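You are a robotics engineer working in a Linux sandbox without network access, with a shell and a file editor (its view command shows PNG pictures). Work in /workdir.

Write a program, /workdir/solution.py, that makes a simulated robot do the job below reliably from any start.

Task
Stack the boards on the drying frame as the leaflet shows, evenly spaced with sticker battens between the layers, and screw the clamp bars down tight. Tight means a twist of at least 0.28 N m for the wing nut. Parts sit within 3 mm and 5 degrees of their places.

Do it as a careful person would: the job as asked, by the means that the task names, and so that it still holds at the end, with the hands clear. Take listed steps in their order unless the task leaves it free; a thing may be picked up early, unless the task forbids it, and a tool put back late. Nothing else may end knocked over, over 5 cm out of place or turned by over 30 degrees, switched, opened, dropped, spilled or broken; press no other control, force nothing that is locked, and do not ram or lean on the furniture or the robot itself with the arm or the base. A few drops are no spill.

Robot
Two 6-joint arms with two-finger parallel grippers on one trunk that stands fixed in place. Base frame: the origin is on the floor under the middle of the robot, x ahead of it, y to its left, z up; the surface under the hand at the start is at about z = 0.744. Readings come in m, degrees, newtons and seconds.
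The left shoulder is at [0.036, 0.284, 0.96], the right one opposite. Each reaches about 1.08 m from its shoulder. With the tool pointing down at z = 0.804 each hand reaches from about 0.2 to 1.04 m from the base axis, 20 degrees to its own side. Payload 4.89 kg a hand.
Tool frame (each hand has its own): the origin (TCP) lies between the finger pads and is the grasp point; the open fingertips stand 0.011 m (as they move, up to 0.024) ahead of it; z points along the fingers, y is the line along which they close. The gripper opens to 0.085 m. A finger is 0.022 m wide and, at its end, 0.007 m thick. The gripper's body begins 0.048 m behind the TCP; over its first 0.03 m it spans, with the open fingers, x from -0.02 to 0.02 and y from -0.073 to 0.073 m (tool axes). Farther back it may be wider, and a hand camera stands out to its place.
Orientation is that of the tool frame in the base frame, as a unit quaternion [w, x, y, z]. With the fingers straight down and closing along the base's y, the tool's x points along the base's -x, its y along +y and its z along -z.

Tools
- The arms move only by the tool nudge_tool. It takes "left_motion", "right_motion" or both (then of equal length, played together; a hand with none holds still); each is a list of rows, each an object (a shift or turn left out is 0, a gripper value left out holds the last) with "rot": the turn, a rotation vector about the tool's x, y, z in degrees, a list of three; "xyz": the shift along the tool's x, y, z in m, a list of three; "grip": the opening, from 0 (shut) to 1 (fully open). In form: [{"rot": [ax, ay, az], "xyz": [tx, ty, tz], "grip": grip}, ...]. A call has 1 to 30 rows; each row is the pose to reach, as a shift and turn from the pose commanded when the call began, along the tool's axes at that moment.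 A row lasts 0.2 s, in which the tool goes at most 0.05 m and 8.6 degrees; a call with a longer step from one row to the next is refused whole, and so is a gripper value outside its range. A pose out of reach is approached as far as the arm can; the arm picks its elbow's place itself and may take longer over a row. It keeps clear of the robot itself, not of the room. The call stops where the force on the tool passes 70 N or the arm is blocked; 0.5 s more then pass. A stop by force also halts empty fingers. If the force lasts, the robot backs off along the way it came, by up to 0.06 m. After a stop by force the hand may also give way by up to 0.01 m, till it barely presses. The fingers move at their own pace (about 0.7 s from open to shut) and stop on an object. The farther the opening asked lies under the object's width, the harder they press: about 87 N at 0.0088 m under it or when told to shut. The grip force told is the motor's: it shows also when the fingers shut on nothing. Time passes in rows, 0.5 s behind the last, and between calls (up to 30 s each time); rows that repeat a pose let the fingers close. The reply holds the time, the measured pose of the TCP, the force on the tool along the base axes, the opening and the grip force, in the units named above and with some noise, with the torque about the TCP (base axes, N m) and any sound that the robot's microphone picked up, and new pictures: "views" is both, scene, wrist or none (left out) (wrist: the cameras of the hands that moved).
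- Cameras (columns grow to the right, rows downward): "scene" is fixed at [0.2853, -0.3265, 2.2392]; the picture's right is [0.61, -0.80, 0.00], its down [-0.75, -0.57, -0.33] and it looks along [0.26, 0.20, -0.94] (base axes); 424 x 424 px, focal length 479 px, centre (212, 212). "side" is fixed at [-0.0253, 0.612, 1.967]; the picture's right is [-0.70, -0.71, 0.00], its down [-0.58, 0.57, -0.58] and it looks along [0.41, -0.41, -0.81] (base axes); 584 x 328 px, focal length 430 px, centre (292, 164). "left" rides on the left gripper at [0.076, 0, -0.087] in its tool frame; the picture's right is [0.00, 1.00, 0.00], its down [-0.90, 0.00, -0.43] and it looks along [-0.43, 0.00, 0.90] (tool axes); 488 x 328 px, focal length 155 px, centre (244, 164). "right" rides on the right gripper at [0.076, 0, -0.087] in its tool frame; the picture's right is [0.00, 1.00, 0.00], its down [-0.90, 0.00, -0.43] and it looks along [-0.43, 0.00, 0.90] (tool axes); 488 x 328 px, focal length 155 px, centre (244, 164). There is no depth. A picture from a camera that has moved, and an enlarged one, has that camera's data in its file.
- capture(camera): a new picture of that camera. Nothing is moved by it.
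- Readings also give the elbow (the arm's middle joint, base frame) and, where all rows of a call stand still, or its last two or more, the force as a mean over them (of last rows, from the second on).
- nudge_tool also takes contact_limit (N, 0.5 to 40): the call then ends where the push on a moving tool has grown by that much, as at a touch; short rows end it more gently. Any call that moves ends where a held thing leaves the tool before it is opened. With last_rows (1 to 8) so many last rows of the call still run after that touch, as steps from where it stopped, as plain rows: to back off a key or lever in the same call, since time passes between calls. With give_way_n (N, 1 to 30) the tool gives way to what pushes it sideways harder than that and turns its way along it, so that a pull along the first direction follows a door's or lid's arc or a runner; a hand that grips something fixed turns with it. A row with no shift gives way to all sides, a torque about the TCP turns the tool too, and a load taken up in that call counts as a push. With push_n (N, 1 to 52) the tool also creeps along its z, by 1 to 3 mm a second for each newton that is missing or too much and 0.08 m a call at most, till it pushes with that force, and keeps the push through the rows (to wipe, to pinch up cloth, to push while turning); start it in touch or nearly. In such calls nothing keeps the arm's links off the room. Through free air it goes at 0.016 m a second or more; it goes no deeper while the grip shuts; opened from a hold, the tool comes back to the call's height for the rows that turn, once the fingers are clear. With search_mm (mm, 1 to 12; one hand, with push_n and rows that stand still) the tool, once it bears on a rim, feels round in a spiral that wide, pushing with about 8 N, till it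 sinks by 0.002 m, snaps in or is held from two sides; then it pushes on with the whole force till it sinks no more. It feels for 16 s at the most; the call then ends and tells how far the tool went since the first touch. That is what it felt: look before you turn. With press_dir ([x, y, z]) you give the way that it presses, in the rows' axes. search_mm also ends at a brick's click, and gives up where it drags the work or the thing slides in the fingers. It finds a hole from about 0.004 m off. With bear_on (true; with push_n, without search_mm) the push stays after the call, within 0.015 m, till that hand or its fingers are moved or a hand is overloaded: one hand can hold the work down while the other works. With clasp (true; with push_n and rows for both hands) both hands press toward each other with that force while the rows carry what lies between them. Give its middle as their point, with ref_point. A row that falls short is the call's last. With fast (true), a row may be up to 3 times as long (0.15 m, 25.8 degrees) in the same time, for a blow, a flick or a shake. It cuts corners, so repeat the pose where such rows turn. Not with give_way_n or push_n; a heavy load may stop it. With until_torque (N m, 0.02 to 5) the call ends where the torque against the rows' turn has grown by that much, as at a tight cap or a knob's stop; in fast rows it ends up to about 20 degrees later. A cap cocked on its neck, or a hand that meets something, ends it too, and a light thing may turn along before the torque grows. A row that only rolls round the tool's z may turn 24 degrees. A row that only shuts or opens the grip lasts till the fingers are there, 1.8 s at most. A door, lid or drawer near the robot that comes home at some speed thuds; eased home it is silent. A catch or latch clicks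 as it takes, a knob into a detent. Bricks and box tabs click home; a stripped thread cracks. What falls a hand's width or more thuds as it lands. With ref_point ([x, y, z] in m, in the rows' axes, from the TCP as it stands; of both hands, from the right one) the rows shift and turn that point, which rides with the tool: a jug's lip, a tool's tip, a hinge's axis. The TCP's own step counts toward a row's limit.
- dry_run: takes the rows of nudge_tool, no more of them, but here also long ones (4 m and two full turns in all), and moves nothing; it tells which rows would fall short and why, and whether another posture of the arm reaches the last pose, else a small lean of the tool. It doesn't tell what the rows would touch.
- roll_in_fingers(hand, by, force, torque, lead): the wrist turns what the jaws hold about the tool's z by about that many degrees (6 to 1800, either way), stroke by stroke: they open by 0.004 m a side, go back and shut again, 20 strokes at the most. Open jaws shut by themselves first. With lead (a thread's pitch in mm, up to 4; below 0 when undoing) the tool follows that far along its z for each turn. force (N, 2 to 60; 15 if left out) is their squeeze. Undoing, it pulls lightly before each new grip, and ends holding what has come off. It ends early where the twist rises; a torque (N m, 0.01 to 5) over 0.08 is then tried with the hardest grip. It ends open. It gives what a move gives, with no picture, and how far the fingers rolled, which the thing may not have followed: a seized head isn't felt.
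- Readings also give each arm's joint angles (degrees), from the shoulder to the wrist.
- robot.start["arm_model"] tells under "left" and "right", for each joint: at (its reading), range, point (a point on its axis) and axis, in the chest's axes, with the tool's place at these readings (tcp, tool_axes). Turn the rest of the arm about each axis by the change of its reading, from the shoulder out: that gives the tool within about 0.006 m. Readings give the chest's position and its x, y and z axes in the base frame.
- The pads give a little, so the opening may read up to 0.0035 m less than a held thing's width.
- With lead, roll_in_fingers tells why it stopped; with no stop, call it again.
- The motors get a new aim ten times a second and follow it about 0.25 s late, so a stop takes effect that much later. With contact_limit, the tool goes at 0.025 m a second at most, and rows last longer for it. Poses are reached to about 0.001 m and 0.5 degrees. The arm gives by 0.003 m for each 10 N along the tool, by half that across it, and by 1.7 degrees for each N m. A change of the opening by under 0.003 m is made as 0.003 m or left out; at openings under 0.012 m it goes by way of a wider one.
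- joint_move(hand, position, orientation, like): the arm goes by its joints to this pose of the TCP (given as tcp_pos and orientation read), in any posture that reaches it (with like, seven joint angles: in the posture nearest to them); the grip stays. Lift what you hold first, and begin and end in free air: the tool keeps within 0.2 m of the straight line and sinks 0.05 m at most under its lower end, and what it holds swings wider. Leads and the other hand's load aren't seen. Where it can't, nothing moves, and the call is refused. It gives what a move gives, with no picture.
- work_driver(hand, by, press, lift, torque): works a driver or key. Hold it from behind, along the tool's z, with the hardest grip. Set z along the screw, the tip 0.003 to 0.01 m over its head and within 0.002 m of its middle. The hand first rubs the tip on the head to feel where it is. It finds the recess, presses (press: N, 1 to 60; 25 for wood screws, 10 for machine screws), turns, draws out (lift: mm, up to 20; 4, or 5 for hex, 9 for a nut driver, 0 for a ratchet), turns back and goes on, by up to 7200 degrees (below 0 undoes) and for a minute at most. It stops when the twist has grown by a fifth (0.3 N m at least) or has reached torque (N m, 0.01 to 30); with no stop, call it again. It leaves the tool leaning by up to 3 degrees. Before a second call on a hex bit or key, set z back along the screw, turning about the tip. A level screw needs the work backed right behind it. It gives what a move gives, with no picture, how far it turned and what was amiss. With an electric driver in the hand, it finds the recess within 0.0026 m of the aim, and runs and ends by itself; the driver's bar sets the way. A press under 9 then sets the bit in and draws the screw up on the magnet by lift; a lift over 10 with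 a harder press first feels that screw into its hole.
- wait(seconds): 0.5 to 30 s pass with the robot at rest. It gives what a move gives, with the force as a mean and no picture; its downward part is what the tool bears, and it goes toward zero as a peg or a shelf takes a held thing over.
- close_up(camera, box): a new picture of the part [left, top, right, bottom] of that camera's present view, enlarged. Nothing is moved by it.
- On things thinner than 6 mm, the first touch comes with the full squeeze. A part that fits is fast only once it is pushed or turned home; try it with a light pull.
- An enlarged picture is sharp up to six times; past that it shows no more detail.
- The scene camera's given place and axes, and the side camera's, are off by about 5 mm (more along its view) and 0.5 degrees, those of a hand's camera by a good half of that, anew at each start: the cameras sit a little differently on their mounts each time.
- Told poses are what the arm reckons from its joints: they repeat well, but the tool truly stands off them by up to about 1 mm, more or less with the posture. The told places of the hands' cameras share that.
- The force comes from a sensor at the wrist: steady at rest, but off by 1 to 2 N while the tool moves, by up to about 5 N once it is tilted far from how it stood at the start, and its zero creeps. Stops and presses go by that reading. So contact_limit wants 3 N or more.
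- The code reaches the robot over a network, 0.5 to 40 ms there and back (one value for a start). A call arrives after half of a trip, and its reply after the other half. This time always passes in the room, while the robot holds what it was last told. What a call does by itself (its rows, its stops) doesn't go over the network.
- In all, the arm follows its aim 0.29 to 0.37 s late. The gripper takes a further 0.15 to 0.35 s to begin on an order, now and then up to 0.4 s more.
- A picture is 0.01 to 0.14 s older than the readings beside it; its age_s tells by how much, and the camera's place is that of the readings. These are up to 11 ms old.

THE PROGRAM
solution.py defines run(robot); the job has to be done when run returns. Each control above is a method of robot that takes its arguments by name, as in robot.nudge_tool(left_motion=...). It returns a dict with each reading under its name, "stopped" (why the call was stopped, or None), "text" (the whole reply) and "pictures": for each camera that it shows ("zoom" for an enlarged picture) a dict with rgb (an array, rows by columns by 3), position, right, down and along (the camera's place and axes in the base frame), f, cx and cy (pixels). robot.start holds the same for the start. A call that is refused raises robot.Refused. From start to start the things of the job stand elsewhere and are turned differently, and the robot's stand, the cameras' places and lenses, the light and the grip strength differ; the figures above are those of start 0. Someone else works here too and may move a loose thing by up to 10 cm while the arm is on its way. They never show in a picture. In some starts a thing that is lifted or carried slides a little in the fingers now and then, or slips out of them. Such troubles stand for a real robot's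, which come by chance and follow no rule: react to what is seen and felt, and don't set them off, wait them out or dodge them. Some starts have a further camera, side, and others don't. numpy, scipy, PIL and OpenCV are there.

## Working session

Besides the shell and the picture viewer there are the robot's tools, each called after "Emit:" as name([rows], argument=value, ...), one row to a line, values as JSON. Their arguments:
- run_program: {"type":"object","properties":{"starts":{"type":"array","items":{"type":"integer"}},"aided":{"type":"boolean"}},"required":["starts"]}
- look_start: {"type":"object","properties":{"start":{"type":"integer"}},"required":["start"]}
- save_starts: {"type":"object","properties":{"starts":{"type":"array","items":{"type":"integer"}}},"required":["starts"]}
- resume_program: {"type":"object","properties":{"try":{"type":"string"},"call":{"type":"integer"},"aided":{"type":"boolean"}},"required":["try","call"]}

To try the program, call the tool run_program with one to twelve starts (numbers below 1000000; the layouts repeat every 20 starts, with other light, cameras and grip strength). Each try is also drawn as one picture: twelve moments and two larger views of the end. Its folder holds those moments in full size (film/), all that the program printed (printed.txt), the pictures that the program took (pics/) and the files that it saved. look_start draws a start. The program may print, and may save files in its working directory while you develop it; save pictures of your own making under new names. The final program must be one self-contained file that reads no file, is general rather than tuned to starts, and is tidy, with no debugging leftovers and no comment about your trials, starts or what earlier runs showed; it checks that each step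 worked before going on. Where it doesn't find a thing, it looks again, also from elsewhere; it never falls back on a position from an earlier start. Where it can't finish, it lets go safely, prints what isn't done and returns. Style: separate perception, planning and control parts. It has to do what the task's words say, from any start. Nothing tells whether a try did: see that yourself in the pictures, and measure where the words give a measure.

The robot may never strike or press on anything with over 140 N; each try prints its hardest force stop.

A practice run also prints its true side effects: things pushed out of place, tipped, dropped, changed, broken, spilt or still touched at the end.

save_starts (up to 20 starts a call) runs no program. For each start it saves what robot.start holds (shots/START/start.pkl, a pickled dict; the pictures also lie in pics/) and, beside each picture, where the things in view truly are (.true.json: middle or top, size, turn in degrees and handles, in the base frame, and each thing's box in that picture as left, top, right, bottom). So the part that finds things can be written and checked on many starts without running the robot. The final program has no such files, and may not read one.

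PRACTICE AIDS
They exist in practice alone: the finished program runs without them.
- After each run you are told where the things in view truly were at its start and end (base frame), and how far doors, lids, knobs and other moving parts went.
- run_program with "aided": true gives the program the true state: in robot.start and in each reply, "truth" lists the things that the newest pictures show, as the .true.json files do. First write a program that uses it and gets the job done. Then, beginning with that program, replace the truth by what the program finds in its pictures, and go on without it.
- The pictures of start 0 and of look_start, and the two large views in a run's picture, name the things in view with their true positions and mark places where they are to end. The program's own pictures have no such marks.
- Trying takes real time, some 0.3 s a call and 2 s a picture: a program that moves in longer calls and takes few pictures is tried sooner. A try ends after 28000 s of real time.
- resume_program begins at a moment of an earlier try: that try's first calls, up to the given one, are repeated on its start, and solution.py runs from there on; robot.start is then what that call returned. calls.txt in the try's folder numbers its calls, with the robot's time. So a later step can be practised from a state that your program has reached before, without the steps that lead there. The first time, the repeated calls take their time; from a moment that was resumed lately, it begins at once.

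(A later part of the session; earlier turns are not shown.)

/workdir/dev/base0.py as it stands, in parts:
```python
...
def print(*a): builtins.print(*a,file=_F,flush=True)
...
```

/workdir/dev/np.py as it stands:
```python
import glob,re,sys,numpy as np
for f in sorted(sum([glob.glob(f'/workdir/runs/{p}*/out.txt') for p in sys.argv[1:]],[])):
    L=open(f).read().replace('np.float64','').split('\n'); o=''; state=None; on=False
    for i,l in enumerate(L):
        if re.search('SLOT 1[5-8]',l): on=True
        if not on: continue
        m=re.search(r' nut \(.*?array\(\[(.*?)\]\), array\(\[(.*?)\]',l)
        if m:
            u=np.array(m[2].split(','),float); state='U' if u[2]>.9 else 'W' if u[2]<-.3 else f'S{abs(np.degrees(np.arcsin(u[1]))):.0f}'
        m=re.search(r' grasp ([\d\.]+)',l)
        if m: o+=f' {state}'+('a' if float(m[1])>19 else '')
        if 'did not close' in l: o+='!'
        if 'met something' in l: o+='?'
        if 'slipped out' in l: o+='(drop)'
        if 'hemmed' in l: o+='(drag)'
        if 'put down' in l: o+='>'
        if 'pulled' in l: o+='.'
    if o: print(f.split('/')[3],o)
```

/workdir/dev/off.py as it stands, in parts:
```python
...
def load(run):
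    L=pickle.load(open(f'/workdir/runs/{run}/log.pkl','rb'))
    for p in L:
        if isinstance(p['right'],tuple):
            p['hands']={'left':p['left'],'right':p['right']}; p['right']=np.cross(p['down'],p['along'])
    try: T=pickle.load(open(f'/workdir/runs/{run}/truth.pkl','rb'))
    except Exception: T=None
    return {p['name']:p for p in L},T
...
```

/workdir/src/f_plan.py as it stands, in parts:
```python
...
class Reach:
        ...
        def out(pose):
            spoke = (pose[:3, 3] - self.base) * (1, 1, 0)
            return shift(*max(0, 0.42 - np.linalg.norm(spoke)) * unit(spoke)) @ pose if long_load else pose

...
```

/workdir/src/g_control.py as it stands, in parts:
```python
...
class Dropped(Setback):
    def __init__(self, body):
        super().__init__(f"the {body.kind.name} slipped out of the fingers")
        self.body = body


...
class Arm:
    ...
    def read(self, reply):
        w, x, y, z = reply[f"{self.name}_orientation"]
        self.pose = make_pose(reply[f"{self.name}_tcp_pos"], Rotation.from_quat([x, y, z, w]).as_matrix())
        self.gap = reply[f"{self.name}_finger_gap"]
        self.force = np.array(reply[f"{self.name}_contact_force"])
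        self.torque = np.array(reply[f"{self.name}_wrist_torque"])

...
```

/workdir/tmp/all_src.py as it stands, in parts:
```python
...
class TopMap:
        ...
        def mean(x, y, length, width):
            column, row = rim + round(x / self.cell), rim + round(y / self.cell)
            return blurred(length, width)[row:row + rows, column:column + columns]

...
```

```bash
cd /workdir && cat src/d_see.py && cat dev/pic.py && ls dev
```

```text
# ======================================================================================
# Perception: fitting models to the edges in pictures
# ======================================================================================

class View:
    """A picture with its camera's pose, and the bodies that screen parts of it."""

    def __init__(self, picture, correction=np.eye(4), screens=()):
        self.image = cv2.GaussianBlur(picture["rgb"].astype(np.float32), (0, 0), 0.8)
        left, _, right = np.linalg.svd(np.c_[picture["right"], picture["down"], picture["along"]])
        self.pose = make_pose(picture["position"], left @ right) @ correction
        self.focal = picture["f"]
        self.centre = np.array([picture["cx"], picture["cy"]]) - 0.5
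        self.size = np.array(self.image.shape[1::-1])
        self.screens = list(screens)

    @property
    def eye(self):
        return self.pose[:3, 3]

    def project(self, points):
        seen = apply(inverse(self.pose), points)
        return seen[:, :2] / np.maximum(seen[:, 2:], 1e-3) * self.focal + self.centre

    def shows(self, points, others=()):
        pixels = self.project(points)
        shown = ((pixels > 3) & (pixels < self.size - 4)).all(1)
        for body, margin in [(screen, 0.003) for screen in self.screens] + [(other, -0.0007) for other in others]:
            shown[shown] = ~body.hides(points[shown], self.eye, margin)
        return shown

    def covered_by(self, bodies, shade=lambda body: 1.0):
        """A picture that has the shade of the uppermost body at each pixel, and 0 where there is none."""
        cover = np.zeros(self.image.shape[:2], np.float32)
        for body in sorted(bodies, key=lambda body: body.bottom):
            for prism in body.shape.prisms:
                pixels = self.project(apply(body.pose, prism.corners))
                if np.abs(pixels).max() < 5000:
                    cv2.fillConvexPoly(cover, cv2.convexHull(np.int32(np.rint(pixels))), shade(body))
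        return cover

    def sample(self, pixels):
        """The colours at a two-dimensional array of pixels."""
        pixels = np.clip(pixels, -1, self.size).astype(np.float32)
        return cv2.remap(self.image, pixels, None, cv2.INTER_CUBIC, borderMode=cv2.BORDER_REPLICATE)

    def corrected(self, correction):
        view = copy.copy(self)
        view.pose = self.pose @ correction
        return view


class EdgeTrace:
    """The picture's contrast across a body's visible edges, and how the edges move with the unknowns.

    The twelve unknowns are a step of the body and a step of the camera, each in units of its freedom.
    """
    STEP = 0.5

    def __init__(self, view, body, others, freedom, spread):
        index = body.shape.edges_seen_from(apply(inverse(body.pose), view.eye))
        index = index[view.shows(apply(body.pose, body.shape.points[index]), others)]
        self.count = len(index)
        if not self.count:
            return
        to_camera = inverse(view.pose) @ body.pose
        self.points = body.shape.points[index]
        self.crosswise = np.abs(body.shape.tangents[index, 1]) > 0.9
        seen = apply(to_camera, self.points)
        pixels = view.project(apply(body.pose, self.points))
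        along = unit(view.project(apply(body.pose, self.points + 1e-4 * body.shape.tangents[index])) - pixels)
        across = along[:, ::-1] * (-1, 1)
        self.pixels_per_metre = view.focal / seen[:, 2]
        pull = np.c_[across, -(across * seen[:, :2]).sum(1) / seen[:, 2]] * self.pixels_per_metre[:, None]
        own = pull @ to_camera[:3, :3]
        self.slopes = np.c_[own, np.radians(np.cross(self.points, own)),
                            -pull, -np.radians(np.cross(seen, pull))] @ freedom
        self.reach = int(np.clip(2.5 * spread * np.percentile(np.linalg.norm(self.slopes, axis=1), 85), 2, 60))
        offsets = np.arange(-self.reach - 2, self.reach + 2.1, self.STEP)
        lines = pixels[:, None] + offsets[:, None] * across[:, None]
        colours = np.mean([view.sample(lines + aside * along[:, None]) for aside in (-1.5, 0, 1.5)], axis=0)
        before, after = colours[:, :-4], colours[:, 4:]
        brightness = ndimage.maximum_filter1d(np.linalg.norm(after + before, axis=2) / 2, 13, axis=1)
        self.contrast = np.linalg.norm(after - before, axis=2) / (0.85 * brightness + 40)
        self.offsets = offsets[2:-2]

    def merits(self, steps, slack):
        """How much contrast the edges would lie on after each step; slack is a share of the reach."""
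        merit = self.contrast / (self.contrast + 0.1)
        merit = ndimage.gaussian_filter1d(merit, slack * self.reach / self.STEP, axis=1, mode="constant")
        merit[:, [0, -1]] = 0
        columns = np.rint((steps @ self.slopes.T - self.offsets[0]) / self.STEP).astype(int)
        return merit[np.arange(self.count), np.clip(columns, 0, len(self.offsets) - 1)].sum(1)

    def nearest_edges(self):
        """For each point the offset of the likeliest edge in pixels, and its distinctness from 0 to 1."""
        before, here, after = self.contrast[:, :-2], self.contrast[:, 1:-1], self.contrast[:, 2:]
        offsets = self.offsets[1:-1]
        appeal = np.sqrt(here) * np.exp(-(offsets / self.reach) ** 2) * ((here >= before) & (here > after))
        best = np.arange(self.count), appeal.argmax(1)
        bend = np.minimum(before[best] - 2 * here[best] + after[best], -1e-9)
        between = np.clip((before[best] - after[best]) / (2 * bend), -1, 1)
        distinct = np.clip((here[best] - 0.015) / 0.04, 0, 1) * (appeal[best] > 0)
        return offsets[best[1]] + self.STEP * between, distinct


@dataclass
class Fit:
    body: Body
    correction: np.ndarray = None  # of the camera's pose
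    support: float = 0.0  # the share of the visible edges that the pictures bear out
    end_support: float = 0.0  # the same for the edges that run along the body's width
    strength: float = 0.0  # how much contrast the edges lie on, from 0 to 1

    @property
    def quality(self):
        return 0.8 * self.support + 0.2 * self.end_support


def fit_edges(views, body, freedom, others=(), camera_freedom=np.zeros(6), search=True, level=False):
    """Moves a body, and the camera if that is free, till its edges lie on those in the pictures.

    A freedom holds the likely errors along and about the body's or the camera's own axes;
    with `level`, the body's are along and about those of the base.
    """
    axes = body.pose[:3, :3].T if level else np.eye(3)
    freedom = block_diag(axes, axes, np.eye(6)) * np.r_[freedom, camera_freedom]
    total, correction = np.zeros(12), np.eye(4)
    for stage, spread in enumerate((1.0, 0.3, 0.15, 0.05)):
        traces = [EdgeTrace(view.corrected(correction), body, others, freedom, spread) for view in views]
        traces = [trace for trace in traces if trace.count]
        if sum(trace.count for trace in traces) < 15:
            return Fit(body, correction)
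        if stage == 0 and search:
            step = searched_step(traces)
        else:
            step, borne_out = solved_step(traces, total)
        total += step
        body = body.at(body.pose @ step_pose((freedom @ step)[:6]))
        correction = correction @ step_pose((freedom @ step)[6:])
    ends = borne_out[np.hstack([trace.crosswise for trace in traces])]
    strength = sum(trace.merits(step[None], 0.1)[0] for trace in traces) / len(borne_out)
    return Fit(body, correction, borne_out.mean(), ends.mean() if len(ends) > 5 else 1.0, strength)


def searched_step(traces):
    scatter = np.random.default_rng(0).normal(size=(2500, 12)) * np.any(traces[0].slopes, axis=0)
    best = scatter[0] = np.zeros(12)
    for spread in (1.0, 0.35, 0.12):
        steps = best + spread * scatter
        merits = sum(trace.merits(steps, 0.06 * spread) for trace in traces)
        best = steps[np.argmax(merits * np.exp(-0.005 * (steps ** 2).sum(1)))]
    return best


def solved_step(traces, total):
    slopes = np.vstack([trace.slopes for trace in traces])
    offsets, distinct = np.hstack([trace.nearest_edges() for trace in traces])
    leeway = np.hstack([0.5 + 0.0002 * trace.pixels_per_metre for trace in traces])
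    reach = np.hstack([np.full(trace.count, trace.reach) for trace in traces])
    step = np.zeros(12)
    for _ in range(8):
        weights = distinct / (1 + ((offsets - slopes @ step) / np.maximum(0.7 * leeway, reach / 5)) ** 2)
        step = np.linalg.solve(slopes.T @ (slopes * weights[:, None]) + np.eye(12),
                               slopes.T @ (weights * offsets) - total)
    return step, distinct * (np.abs(offsets - slopes @ step) < 1.6 * leeway)


def refit(view, body, freedom, others=()):
    """Fits a body near where it is expected, and searches more widely if that does not convince."""
    fit = fit_edges([view], body, freedom, others)
    for widening in (2, 4):
        if fit.support < 0.82 or fit.end_support < 0.5:
            wider = fit_edges([view], body, np.multiply(freedom, widening), others).body
            fit = max(fit, fit_edges([view], wider, freedom, others), key=lambda fit: fit.quality)
    return fit


def freedom_of(level=0.0, height=0.0, yaw=0.0, tilt=0.0):
    return np.array([level, level, height, tilt, tilt, yaw])


def calibrate_camera(views, frame):
    """The frame's pose and a hand camera's mounting error, from views of the frame from several sides."""
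    singles = [fit_edges([view], frame, freedom_of(0.008, 0.007, 1.0)).body for view in views]
    singles = [fit_edges([view], body, freedom_of(0.002, 0.004, 0.5, 0.3)).body for view, body in zip(views, singles)]
    rows = np.vstack([np.c_[np.eye(3), -view.pose[:3, :3]] for view in views] + [0.05 * np.eye(6)[3:]])
    places = np.hstack([body.position for body in singles] + [np.zeros(3)])
    solution = np.linalg.lstsq(rows, places, rcond=None)[0]
    yaw = heading(np.median([body.pose[:3, 0] for body in singles], axis=0))
    fit = Fit(frame.at(shift(*solution[:3]) @ turn(z=yaw)), shift(*solution[3:]))
    for _ in range(2):
        before = fit.correction
        fit = fit_edges([view.corrected(before) for view in views], fit.body, freedom_of(0.001, 0.002, 0.3),
                        camera_freedom=freedom_of(0.001, 0.002, 0.3, 0.3), search=False)
        fit.correction = before @ fit.correction
    return fit
#!/usr/bin/env python3
# pic.py run cols width index...   (index = call count as in out.txt; the close_up at or before it)
import sys,pickle,glob,cv2,numpy as np
run=glob.glob(f'/workdir/runs/{sys.argv[1]}')[0]; cols,w=int(sys.argv[2]),int(sys.argv[3])
_,R=pickle.load(open(run+'/rec.pkl','rb')); F=sorted(glob.glob(run+'/pics/*_zoom.png'),key=lambda f:int(f.split('/')[-1].split('_')[0]))
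idx=[i+1 for i,r in enumerate(R) if r[0]=='close_up' and not isinstance(r[2],str)]
F=F[-len(idx):]; ims=[]
for a in sys.argv[4:]:
    ks=[k for k,i in enumerate(idx) if int(a.split('-')[0])<=i<=int(a.split('-')[1])] if '-' in a else [max(k for k,i in enumerate(idx) if i<=int(a))]
    for k in ks:
        im=cv2.imread(F[k]); im=cv2.resize(im,None,fx=w/im.shape[1],fy=w/im.shape[1],interpolation=cv2.INTER_CUBIC); cv2.putText(im,str(idx[k]),(2,14),0,0.5,(0,255,255)); ims.append(im)
h=max(i.shape[0] for i in ims); out=np.zeros((h*-(-len(ims)//cols),w*cols,3),np.uint8)
for n,i in enumerate(ims): out[n//cols*h:n//cols*h+i.shape[0],n%cols*w:n%cols*w+i.shape[1]]=i
cv2.imwrite('/workdir/tmp/a.png',out)
L
S
base0.py
base1.py
build.sh
calls.py
col.py
cr.py
debug.py
e1.py
e2.py
e3.py
e4.py
e5.py
e6.py
e7.py
ed.py
inject.py
m1.py
m2.py
m3.py
m4.py
m5.py
meas.py
mk_fallen.py
mk_nutset.py
mont.py
nd.py
nh.py
np.py
off.py
pic.py
r1.py
r2.py
r3.py
r4.py
replay.py
resume.py
rv.py
t1.py
t10.py
t11.py
t12.py
t13.py
t14.py
t15.py
t16.py
t17.py
t18.py
t19.py
t2.py
t20.py
t21.py
t22.py
t2b.py
t3.py
t4.py
t5.py
t6.py
t7.py
t8.py
t9.py
tw.py
```

```bash
cd /workdir && python3 dev/pic.py 032_start202 2 800 312 338 373 435 && cat dev/rv.py
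```

```text
exec(open('/workdir/dev/off.py').read())
import re
def log(*a): print(*a)
def delta(a,b):
    d=inverse(a)@b; return f'{np.round(d[:3,3]*1000,1)}mm {np.round(rotation_vector(d),2)}deg'
class Run:
    def __init__(s,name):
        s.dir=f'/workdir/runs/{name}'; s.S,s.R=pickle.load(open(s.dir+'/rec.pkl','rb')); s.out=open(s.dir+'/out.txt').read().split('\n')
        F=sorted(glob.glob(s.dir+'/pics/*_zoom.png'),key=lambda f:int(f.split('/')[-1].split('_')[0]))
        idx=[i+1 for i,r in enumerate(s.R) if r[0]=='close_up' and not isinstance(r[2],str)]
        s.F=dict(zip(idx,F[-len(idx):])); s.corr={'scene':np.eye(4)}
        for l in s.out:
            if 'calibrated' in l:
                a=[np.array(x.split(),float) for x in re.findall(r'\[([-\d\. e]+)\]',l)]
                s.corr[l.split()[3]]=shift(*a[1])@turn(*a[2]); s.table=a[0][2]
                s.frame=Body(FRAME,shift(*a[0])@turn(z=float(re.findall(r'\] (-?[\d\.]+) \[',l)[0])))
    def tool(s,call,h=None):
        n,k,r=s.R[call-1]; h=h or k['camera']
        while f'{h}_tcp_pos' not in r: call-=1; r=s.R[call-1][2]
        w,x,y,z=r[f'{h}_orientation']; return make_pose(r[f'{h}_tcp_pos'],Rotation.from_quat([x,y,z,w]).as_matrix()),r[f'{h}_finger_gap']
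    def view(s,call):
        n,k,r=s.R[call-1]; p=dict(r['pictures']['zoom']); p['rgb']=cv2.imread(s.F[call])[:,:,::-1]; h=k['camera']; sc=[]
        if h!='scene': t,g=s.tool(call); sc=[Body(jaws_shape(round(g,3)),t)]
        return View(p,s.corr[h],sc)
    def lines(s,pat): return [(int(l[1:].split()[0]),l) for l in s.out if re.search(pat,l)]
```

View /workdir/tmp/a.png

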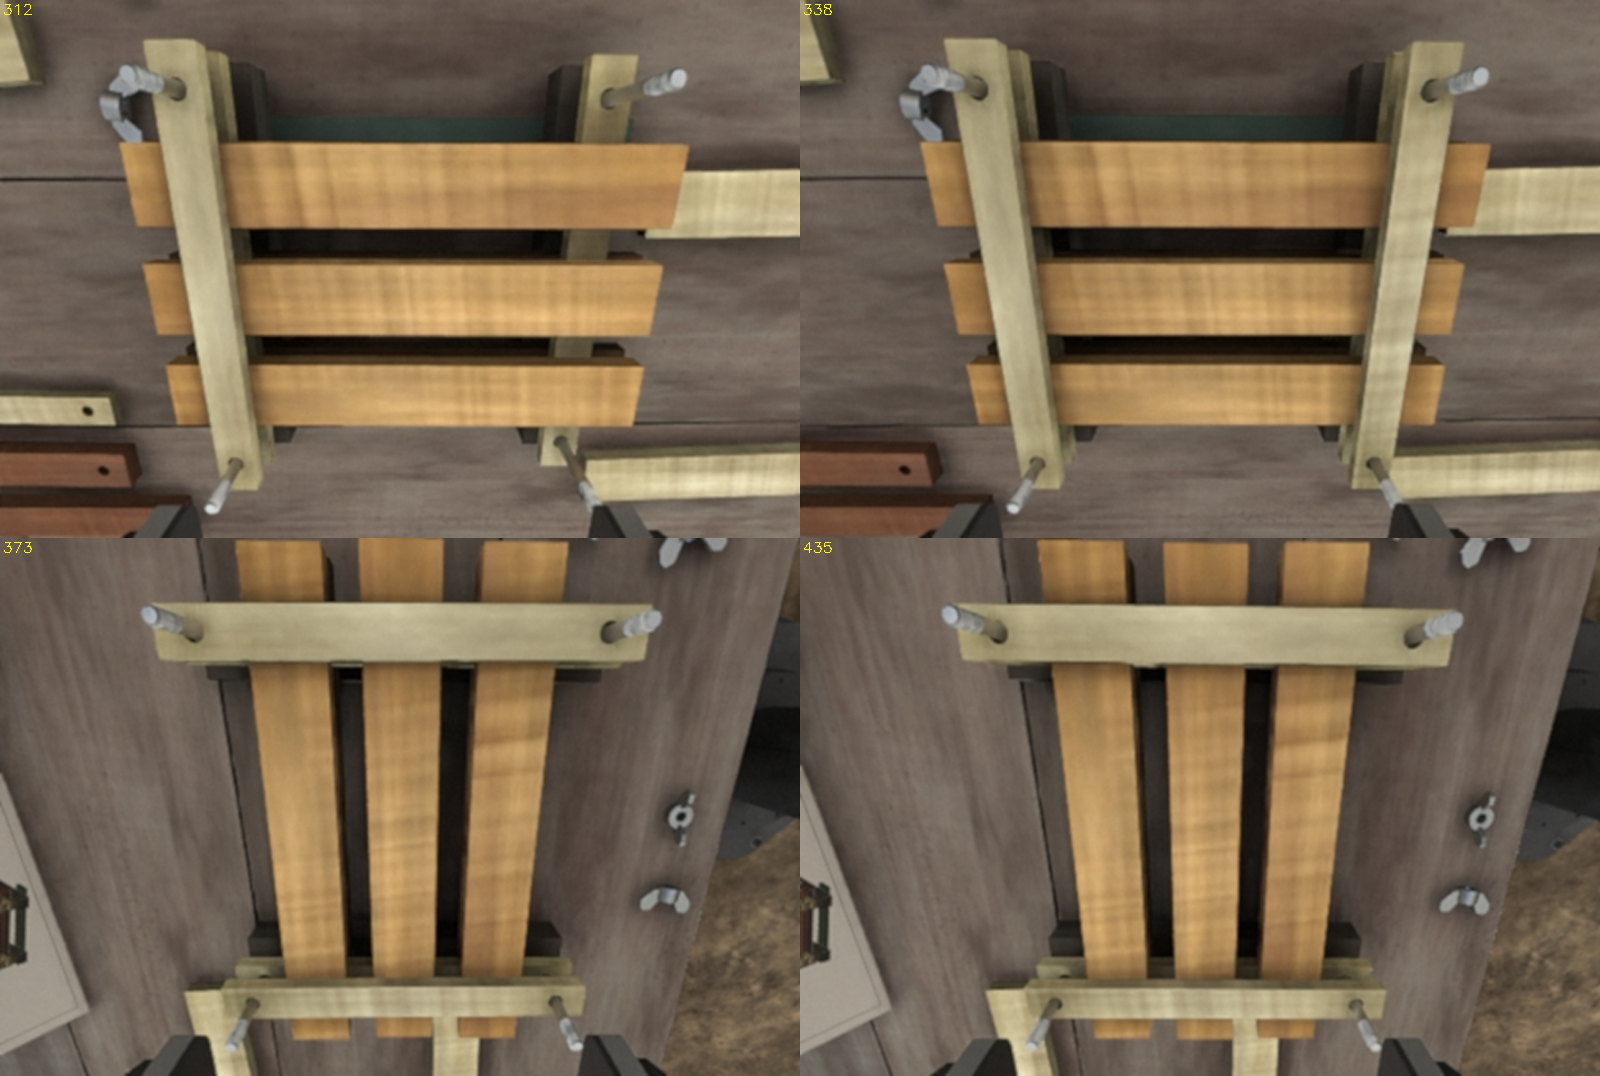

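Emit:
save_starts(starts=[202,210,214,215,216,219])

```text
shots/202: start.pkl, pics/000_scene.true.json, pics/000_right.true.json, pics/000_left.true.json, pics/000_side.true.json
shots/210: start.pkl, pics/000_scene.true.json, pics/000_right.true.json, pics/000_left.true.json, pics/000_side.true.json
shots/214: start.pkl, pics/000_scene.true.json, pics/000_right.true.json, pics/000_left.true.json, pics/000_side.true.json
shots/215: start.pkl, pics/000_scene.true.json, pics/000_right.true.json, pics/000_left.true.json, pics/000_side.true.json
shots/216: start.pkl, pics/000_scene.true.json, pics/000_right.true.json, pics/000_left.true.json, pics/000_side.true.json
shots/219: start.pkl, pics/000_scene.true.json, pics/000_right.true.json, pics/000_left.true.json, pics/000_side.true.json
```

```bash
cd /workdir && cat dev/off.py | head -40; ls shots/202 shots/202/pics; python3 -c "
import json
d=json.load(open('shots/202/pics/000_scene.true.json'))
print(str(d)[:900])"
```

```text
import glob,pickle,time,sys
_src=''.join(open(f).read() for f in sorted(glob.glob('/workdir/src/*.py')))
open('/workdir/tmp/all_src.py','w').write(_src)
exec(compile(_src,'/workdir/tmp/all_src.py','exec'))
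np.set_printoptions(precision=3, suppress=True, linewidth=200)
RUNS=[f'010_start{s}' for s in (21,24,26,27,28,30,31,33,34,35,39,53)]
def load(run):
    L=pickle.load(open(f'/workdir/runs/{run}/log.pkl','rb'))
    for p in L:
        if isinstance(p['right'],tuple):
            p['hands']={'left':p['left'],'right':p['right']}; p['right']=np.cross(p['down'],p['along'])
    try: T=pickle.load(open(f'/workdir/runs/{run}/truth.pkl','rb'))
    except Exception: T=None
    return {p['name']:p for p in L},T
def mkview(p,corr=np.eye(4)):
    sc=[]
    if p['cam'] in('left','right'):
        t,R,g=p['hands'][p['cam']]; sc=[Body(jaws_shape(round(g,3)),make_pose(t,R))]
    return View(p,corr,sc)
def draw(v,bodies,k=2,col=(0,0,255)):
    im=cv2.resize(np.clip(v.image,0,255).astype(np.uint8),None,fx=k,fy=k,interpolation=cv2.INTER_CUBIC)[:,:,::-1].copy()
    for b in bodies:
        idx=b.shape.edges_seen_from(apply(inverse(b.pose),v.eye)); P=apply(b.pose,b.shape.points[idx]); P=P[v.shows(P,[o for o in bodies if o is not b])]
        for u in (v.project(P)+0.5)*k-0.5: cv2.circle(im,(int(u[0]*16),int(u[1]*16)),10,col,-1,cv2.LINE_AA,4)
    return im
def sheet(ims,cols,name='/workdir/tmp/a.png'):
    h=max(i.shape[0] for i in ims); w=max(i.shape[1] for i in ims)
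    out=np.zeros((h*-(-len(ims)//cols),w*cols,3),np.uint8)
    for n,i in enumerate(ims): out[n//cols*h:n//cols*h+i.shape[0],n%cols*w:n%cols*w+i.shape[1]]=i
    cv2.imwrite(name,out)
try: CAL=pickle.load(open('/workdir/tmp/cal.pkl','rb'))
except Exception: pass
KINDS={k.name:k for k in (DARK,ORANGE,PALE,BATTEN,BAR)}
def truebodies(T): return [part(KINDS[t['name']],shift(*t['centre'][:2],t['foot_top_z'][0])@turn(z=t['yaw'])) for t in T if t['name'] in KINDS]
def scenecorr(L,run):
    vs=[mkview(L[f'scene{i}']) for i in range(4)]; F=Body(FRAME,CAL[run,'right'][0])
    f=find_frame(vs,area_round(F.position,0.25),F.position[2])
    c=shift(*(vs[0].pose[:3,:3].T@(F.position-f.body.position)))
    return c@fit_edges([v.corrected(c) for v in vs],F,np.zeros(6),camera_freedom=freedom_of(0.002,0.003,0.7,0.03)).correction
shots/202:
pics
start.pkl

shots/202/pics:
000_left.json
000_left.png
000_left.true.json
000_right.json
000_right.png
000_right.true.json
000_scene.json
000_scene.png
000_scene.true.json
000_side.json
000_side.png
000_side.true.json
{'time_s': 0.0, 'things': [{'name': 'drying frame', 'centre': [0.667, -0.024, 0.819], 'size': [0.3, 0.25, 0.16], 'yaw': -91.0, 'tilt': 0, 'foot_top_z': [0.74, 0.899], 'box': [159, 157, 264, 264]}, {'name': 'dark board', 'centre': [0.476, 0.349, 0.749], 'size': [0.3, 0.042, 0.018], 'yaw': -95.0, 'tilt': 0, 'foot_top_z': [0.74, 0.758], 'box': [100, 295, 190, 352]}, {'name': 'dark board', 'centre': [0.779, 0.31, 0.749], 'size': [0.3, 0.042, 0.018], 'yaw': -91.0, 'tilt': 0, 'foot_top_z': [0.74, 0.758], 'box': [67, 210, 152, 267]}, {'name': 'dark board', 'centre': [0.458, -0.443, 0.749], 'size': [0.3, 0.042, 0.018], 'yaw': -93.0, 'tilt': 0, 'foot_top_z': [0.74, 0.758], 'box': [305, 196, 346, 226]}, {'name': 'sticker batten', 'centre': [0.603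, -0.374, 0.747], 'size': [0.25, 0.024, 0.014], 'yaw': 86.0, 'tilt': 0, 'foot_top_z': [0.74, 0.754]}, {'name': 'sticker batten', 'centre': [0.675, -0.35, 
```

```bash
cd /workdir && cat > dev/zs.py <<'E'
import glob,re,json,numpy as np,sys
for d in sorted(glob.glob('/workdir/runs/0[23]*')):
    if len(sys.argv)>1 and d.split('/')[-1][:3]<sys.argv[1]: continue
    try: o=open(d+'/out.txt',errors='ignore').read().split('\n')
    except: continue
    s=d.split('start')[-1]
    try:
        T=json.load(open(f'/workdir/shots/{s}/pics/000_scene.true.json'))['things']; z=np.mean([t['foot_top_z'][0] for t in T if 'board' in t['name']]); F=[t for t in T if 'frame' in t['name']][0]['centre']
    except Exception as e: z=np.nan; F=[np.nan]*3
    c=[(l.split()[3][0],float(l.split()[4]),np.array(re.findall(r'\[([-\d\. e]+)\]',l)[0].split(),float)) for l in o if 'calibrated' in l]
    if not c: continue
    seat=[float(l.split('seat')[1].split()[0]) for l in o if ' seat ' in l]
    st=[float(re.findall(r'\[([-\d\. e]+)\]mm',l)[0].split()[2]) for l in o if 'still there' in l][:14]
    print(d.split('/')[-1],' '.join(f'{h} {u:.2f} {np.round((p-[F[0],F[1],z])*1e3,1)}' for h,u,p in c),'seat',round(np.median(seat)*1e3,1) if seat else '','still',np.median(st) if st else '')
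E
python3 dev/zs.py 022
```

```text
023_start0 r 0.87 [ 0.6 -0.1  0.1] l 0.89 [ 0.4 -0.5 -0.4] seat 1.3 still 0.0
023_start1 r 0.87 [0.  0.6 0.6] l 0.89 [ 0.6  0.6 -0.1] seat 0.6 still 0.0
023_start4 r 0.90 [ 0.5 -0.3  0.4] l 0.90 [0.3 0.5 0.1] seat 1.4 still 0.0
023_start5 r 0.89 [-0.1  1.1  1.1] l 0.88 [-0.1  0.6  0. ] seat 1.6 still 0.0
025_start14 r 0.87 [-0.3 -0.9 -0.5] l 0.90 [-1.3 -1.3 -1.2] seat 1.8 still 0.0
025_start7 r 0.83 [ 0.1  0.2 -0.5] l 0.88 [0.4 0.3 0. ] seat 1.1 still 0.0
025_start8 r 0.91 [0.3 0.3 0. ] l 0.88 [0.4 0.4 0.1] seat 1.8 still 0.0
025_start9 r 0.87 [-0.5  0.7 -0.8] l 0.83 [-0.7 -0.1 -0.5] seat 2.8 still 0.0
026_start107 r 0.88 [ 0.2  0.1 -0.2] l 0.91 [ 0.3 -0.1  0. ] seat 0.2 still 0.0
026_start109 r 0.87 [-0.6  0.3 -0.3] l 0.90 [-0.5  0.2  0.3] seat 0.3 still 0.0
026_start114 r 0.91 [-0.1 -0.6 -0.3] l 0.90 [-0.3 -0.7  0. ] seat 0.1 still 0.0
026_start119 r 0.84 [-0.4  0.6  0.2] l 0.86 [-0.6  0.2 -0.2] seat 1.2 still 0.0
028_start103 r 0.90 [0.2 0.4 0. ] l 0.89 [-0.1  0.6 -0.3] seat 18.3 still 0.15000000000000002
028_start106 r 0.91 [0.2 0.  0.1] l 0.85 [ 0.  -0.3  0.2] seat 0.5 still -0.1
028_start110 r 0.84 [-0.2 -1.1 -0.4] l 0.90 [ 0.  -0.4 -0.5] seat 2.1 still 0.55
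028_start111 r 0.88 [ 0.4 -0.5 -0.8] l 0.89 [ 0.9 -0.5 -0.6] seat 1.2 still -0.45
029_start102 r 0.86 [ 0.1  0.3 -0.9] l 0.87 [0.3 0.3 0.1] seat 0.8 still 0.35
029_start105 r 0.86 [0.5 0.2 0.4] l 0.89 [0.7 0.3 0.1] seat 0.8 still 0.05
029_start110 r 0.84 [-0.3 -1.2 -0.6] l 0.90 [-0.2 -0.5 -0.5] seat 0.5 still -0.3
029_start111 r 0.89 [ 0.4 -0.5 -0.7] l 0.89 [ 0.9 -0.6 -0.4] seat 0.9 still 0.1
030_start102 r 0.85 [ 0.1  0.4 -0.9] l 0.88 [ 0.3  0.3 -0.2] seat 0.8 still 0.55
030_start105 r 0.86 [0.5 0.1 1. ] l 0.90 [0.8 0.3 0.4] seat 0.4 still 0.15000000000000002
030_start110 r 0.84 [-0.2 -1.2 -0.1] l 0.90 [-0.1 -0.4 -0.3] seat 0.3 still 0.0
030_start111 r 0.89 [ 0.4 -0.5 -0.5] l 0.89 [ 0.9 -0.6 -0.3] seat 0.5 still 0.15000000000000002
031_start202 r 0.86 [ 0.4 -0.6 -0.2] l 0.88 [ 0.  -0.6 -1.8] seat 1.6 still 0.6
031_start214 r 0.91 [ 0.  -0.5  0. ] l 0.91 [-0.9 -1.2  0.8] seat 0.4 still -0.35
031_start216 r 0.90 [-0.3  0.4 -0.2] l 0.89 [0.7 0.1 0.1] seat 0.6 still -0.2
031_start219 r 0.90 [0.  0.7 0.1] l 0.87 [0.4 0.7 0.6] seat 0.5 still 0.05
032_start202 r 0.86 [ 0.4 -0.5 -0.1] l 0.87 [-0.1 -0.6 -1.8] seat 3.2 still 0.65
032_start210 r 0.89 [0.2 0.2 0.5] l 0.89 [-0.3  0.2 -0.9] seat 1.0 still -0.2
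032_start215 r 0.90 [ 0.5  0.  -0.3] l 0.88 [-0.3 -0.1 -1.1] seat 0.8 still 0.4
032_start219 r 0.90 [0.  0.7 0. ] l 0.86 [0.3 0.9 0.7] seat 0.4 still -0.05
```

```bash
cd /workdir && python3 dev/np.py 032; n=$(grep -an "did not close" runs/032_start210/out.txt | head -1 | sed 's/.*:\[\([0-9]*\) .*/\1/'); grep -a "did not close" runs/032_start210/out.txt | cut -c1-100; SKIP="would fall short" dev/L 032_start210 $((n-16)) $((n+75)) 170 | head -60
```

```text
032_start202  U. S0> S20>(drop) W> S20> U. S0> U. S0> U.
032_start210  S0> U. S0> U. S0> U. S0> S20! S20! S20! S20> U.
032_start215  S0> U. S0> U. S0> U. S0> U.
032_start219  S0> U. S0> S20> U. U. S0> U.
[794 1454s] SETBACK the fingers did not close on the wing nut [0.5861 0.3331 0.7666]
[807 1478s] SETBACK the fingers did not close on the wing nut [0.587  0.3323 0.7667]
[820 1504s] SETBACK the fingers did not close on the wing nut [0.584  0.3336 0.7649]
[779 1426s] down 0.0007 [ 0.3 1.1 -1.4]
[781 1429s] SLOT 18 wing nut
[788 1442s] rolls [(0.91, 0.75), (0.88, 0.71), (0.82, 0.61), (0.95, 0.93), (0.67, 0.58)]
[788 1442s] nut (0.95, array([0.5897, 0.3368, 0.7452]), array([-0.9397, 0.342 , 0. ]), '[ 0. 0. -0.4]mm [-1.9 0.33 20. ]deg')
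[789 1442s] grasp 10.48 left [-0.0169 0.0016 0.0153] [ 0.1871 -0.0376 -0.9816] 0.0562 room 0.0003 roll -72
[791 1446s] still there 0.98 0.98 [ 1.2 -0.6 -0.2]mm [0. 0. 0.]deg
[794 1454s] SETBACK the fingers did not close on the wing nut [0.5861 0.3331 0.7666]
[794 1454s] SLOT 18 wing nut
[801 1466s] rolls [(0.86, 0.77), (0.88, 0.82), (0.82, 0.63), (0.98, 0.96), (0.69, 0.63)]
[801 1466s] nut (0.98, array([0.5924, 0.3355, 0.7452]), array([-0.9397, 0.342 , 0. ]), '[ 0. 0.3 -0.2]mm [-1.84 0.33 20. ]deg')
[802 1466s] grasp 10.47 left [-0.0169 0.0016 0.0153] [ 0.1857 -0.044 -0.9816] 0.0562 room 0.0003 roll -70
[804 1471s] still there 0.96 0.95 [ 0.8 -0.8 -0.2]mm [0. 0. 0.]deg
[806 1476s] ~ stopped in row 1 (left hand): the held thing left the tool; the commanded pose is now the measured one
[807 1478s] SETBACK the fingers did not close on the wing nut [0.587 0.3323 0.7667]
[807 1478s] SLOT 18 wing nut
[814 1490s] rolls [(0.88, 0.73), (0.87, 0.79), (0.87, 0.65), (0.97, 0.94), (0.64, 0.58)]
[814 1490s] nut (0.97, array([0.5892, 0.3365, 0.7452]), array([-0.9397, 0.342 , 0. ]), '[ 0. 0.5 -0.3]mm [-1.81 0.32 20. ]deg')
[815 1490s] grasp 10.47 left [-0.0169 0.0016 0.0153] [ 0.1849 -0.047 -0.9816] 0.0562 room 0.0003 roll -69
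[815 1490s] drag wing nut [ 0.0068 -0.0017 0. ] -7.07 -7.0 True
[817 1497s] still there 0.96 0.97 [ 0.7 -0.5 -0.2]mm [0. 0. 0.]deg
[819 1503s] ~ stopped in row 1 (left hand): the held thing left the tool; the commanded pose is now the measured one
[820 1504s] SETBACK the fingers did not close on the wing nut [0.584 0.3336 0.7649]
[820 1504s] SLOT 18 wing nut
[827 1517s] rolls [(0.88, 0.76), (0.95, 0.81), (0.84, 0.61), (0.98, 0.94), (0.7, 0.57)]
[827 1517s] nut (0.98, array([0.5858, 0.3376, 0.7452]), array([-0.9397, 0.342 , 0. ]), '[ 0. 0.9 -0.2]mm [-0.18 0.03 20. ]deg')
[828 1517s] grasp 10.46 left [-0.0169 0.0016 0.0153] [ 0.1839 -0.051 -0.9816] 0.0562 room 0.0003 roll -67
[830 1522s] still there 0.97 0.99 [ 1. -1. -0.1]mm [0. 0. 0.]deg
[834 1528s] load 0.98 1.0 [ 0.1 0.2 -0.4]mm [ 0.89 -0.63 -3.12]deg gap 0.0419
[836 1530s] load 0.98 0.99 [-0.1 -0. -0.2]mm [0.23 0.01 0.47]deg gap 0.0419
[837 1530s] put down [0.5923 0.3363 0.7361] [ 0.1867 -0.8461 -0.4993] -58
[839 1534s] load 0.99 1.0 [-0.1 -0.1 0.3]mm [ 0.03 0.48 -0.7 ]deg gap 0.0419
[841 1538s] down -0.0001 [-0.4 3.1 -1.5]
[843 1541s] SLOT 18 wing nut
[848 1552s] nut (0.99, array([0.593 , 0.3362, 0.747 ]), array([0., 0., 1.]), '[-0.1 -0. 0. ]mm [0. 0. 0.14]deg')
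[849 1552s] grasp 0.21 left [0. 0. 0.0305] [ 0. 0. -1.] 0.0562 room 0.0118 roll 72
[851 1557s] still there 0.98 1.0 [-0.7 0.1 -0.8]mm [0. 0. 0.]deg
[855 1563s] load 0.99 1.0 [-0.5 -0.1 0.3]mm [-0.37 0.26 0.24]deg gap 0.0419
[857 1565s] load 1.0 1.0 [ 0.2 -0.6 -0.2]mm [ 0.25 -0.15 -0.28]deg gap 0.0419
[860 1574s] load 0.99 0.99 [-0.2 0.5 0.8]mm [-0.05 0.3 0.64]deg gap 0.0419
[861 1574s] rod 0.97 [0.8 0.1 0. ]mm [0. 0. 0.]deg
[864 1578s] ~ stopped in row 8 (left hand): touch
[865 1580s] ~ stopped in row 4 (left hand): touch
[865 1580s] on rod [1.5 0.5 0.7] [-0. 0.1 3.3]mm [-0.09 -0.33 -0.33]deg
[866 1580s] load 0.97 0.96 [ 0.2 -0. 0.5]mm [ 0.09 -0.34 -0.22]deg gap 0.0419
[866 1580s] tilt [0.4301 0.0914]
[867 1586s] started [-0.7 1. 4. ] [-0.05 0.12 0.05] [0.5105 0.1948 0.9226]
[868 1588s] pulled [ 1.5 0.5 -6.6] [-0.08 0.11 -0.01] [0.5105 0.1948 0.9227]
```

```bash
cd /workdir && cat dev/nd.py | head -30; python3 dev/nd.py 2>&1 | tail -40 | cut -c1-200; grep -a "slipped" runs/03[12]*/out.txt runs/02[356]*/out.txt | sed 's/runs.//; s/.out.txt//; s/SETBACK the//; s/slipped out of the fingers//' | cut -c1-120
```

```text
import glob,re,numpy as np
for f in sorted(glob.glob('/workdir/runs/0[2-9]*/out.txt')):
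    L=open(f).read().split('\n')
    for i,l in enumerate(L):
        if 'slipped out' in l and 'SETBACK' in l:
            inj='INJECTED' in L[i-1]
            if 'wing nut' not in l and inj: continue
            m=re.search(r'DROPPED \[(.*?)\]',L[i+1])
            if not m: continue
            p=np.array(m[1].split(),float); s=''
            if 'wing nut' in l:
                F=[np.array(x[1].split(','),float) for x in (re.search(r' nut \(\D*(?:0\.[89]|1\.0).*?array\(\[(.*?)\]',k.replace('np.float64','')) for k in L[i:]) if x]
                s=[round(float(np.linalg.norm((q-p)[:2])),3) for q in F[:4]]
            print(f.split('/')[3],'inj' if inj else 'REAL',l.split('the ')[1].split(' slipped')[0],p.round(2),s)
025_start8 REAL dark board [0.3  0.36 0.91] 
025_start8 REAL sticker batten [ 0.51 -0.31  0.77] 
028_start103 REAL dark board [0.67 0.42 0.93] 
028_start103 REAL orange board [0.44 0.32 0.78] 
028_start103 REAL orange board [0.44 0.34 0.92] 
029_start102 REAL wing nut [ 0.52 -0.3   0.79] [0.301, 0.301, 0.304, 0.362]
029_start102 REAL wing nut [ 0.77 -0.14  0.91] [0.001, 0.003, 0.372]
029_start102 REAL wing nut [ 0.77 -0.14  0.92] [0.003, 0.373]
029_start102 REAL wing nut [ 0.77 -0.14  0.91] [0.376]
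029_start105 REAL dark board [0.65 0.27 0.93] 
029_start105 REAL orange board [0.41 0.28 0.77] 
029_start105 REAL wing nut [0.42 0.21 0.77] [0.461, 0.459]
029_start105 REAL wing nut [ 0.72 -0.17  0.93] []
029_start111 REAL dark board [0.36 0.35 0.78] 
030_start102 REAL sticker batten [ 0.6  -0.37  0.93] 
030_start102 REAL orange board [0.88 0.19 0.94] 
030_start105 REAL dark board [0.65 0.25 0.93] 
030_start105 REAL sticker batten [ 0.69 -0.36  0.77] 
030_start105 REAL wing nut [ 0.53 -0.28  0.92] [0.073, 0.106, 0.04, 0.367]
030_start110 inj wing nut [ 0.47 -0.02  0.89] [0.12, 0.391, 0.236, 0.389]
030_start110 inj wing nut [0.5  0.37 0.93] [0.053, 0.002]
030_start111 inj wing nut [ 0.36 -0.28  0.93] [0.229, 0.01, 0.439, 0.538]
031_start202 REAL sticker batten [ 0.64 -0.27  0.94] 
031_start202 REAL pale board [ 0.53 -0.41  0.78] 
031_start216 REAL dark board [0.67 0.38 0.93] 
031_start219 REAL dark board [ 0.46 -0.22  0.93] 
031_start219 REAL orange board [0.98 0.21 0.77] 
032_start202 REAL pale board [ 0.53 -0.41  0.93] 
032_start202 REAL wing nut [ 0.57 -0.31  0.89] [0.099, 0.01, 0.017, 0.146]
032_start210 REAL dark board [0.76 0.4  0.92] 
032_start210 REAL dark board [0.76 0.41 0.78] 
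032_start210 REAL orange board [0.54 0.41 0.9 ] 
032_start215 REAL pale board [0.75 0.29 0.78] 
032_start219 REAL pale board [0.92 0.29 0.78] 
031_start202:[193 346s]  sticker batten  [ 0.652  -0.2961  0.963 ]
031_start202:[455 795s]  pale board  [ 0.5317 -0.4593  0.8054]
031_start216:[78 169s]  dark board  [0.6581 0.4336 0.9594]
031_start219:[106 221s]  dark board  [ 0.4522 -0.2654  0.9564]
031_start219:[209 404s]  orange board  [0.9598 0.1605 0.8032]
032_start202:[2005 2919s]  pale board  [ 0.5316 -0.4596  0.9562]
032_start202:[2258 3339s]  wing nut  [ 0.5852 -0.2952  0.9078]
032_start210:[78 164s]  dark board  [0.7661 0.4528 0.9474]
032_start210:[95 189s]  dark board  [0.7681 0.4612 0.8076]
032_start210:[245 451s]  orange board  [0.5438 0.457  0.9303]
032_start215:[330 590s]  pale board  [0.737  0.3414 0.8124]
032_start219:[353 636s]  pale board  [0.9371 0.3418 0.8057]
025_start8:[148 254s]  dark board  [0.3049 0.306  0.9434]
025_start8:[200 334s]  sticker batten  [ 0.5149 -0.287   0.7967]
```

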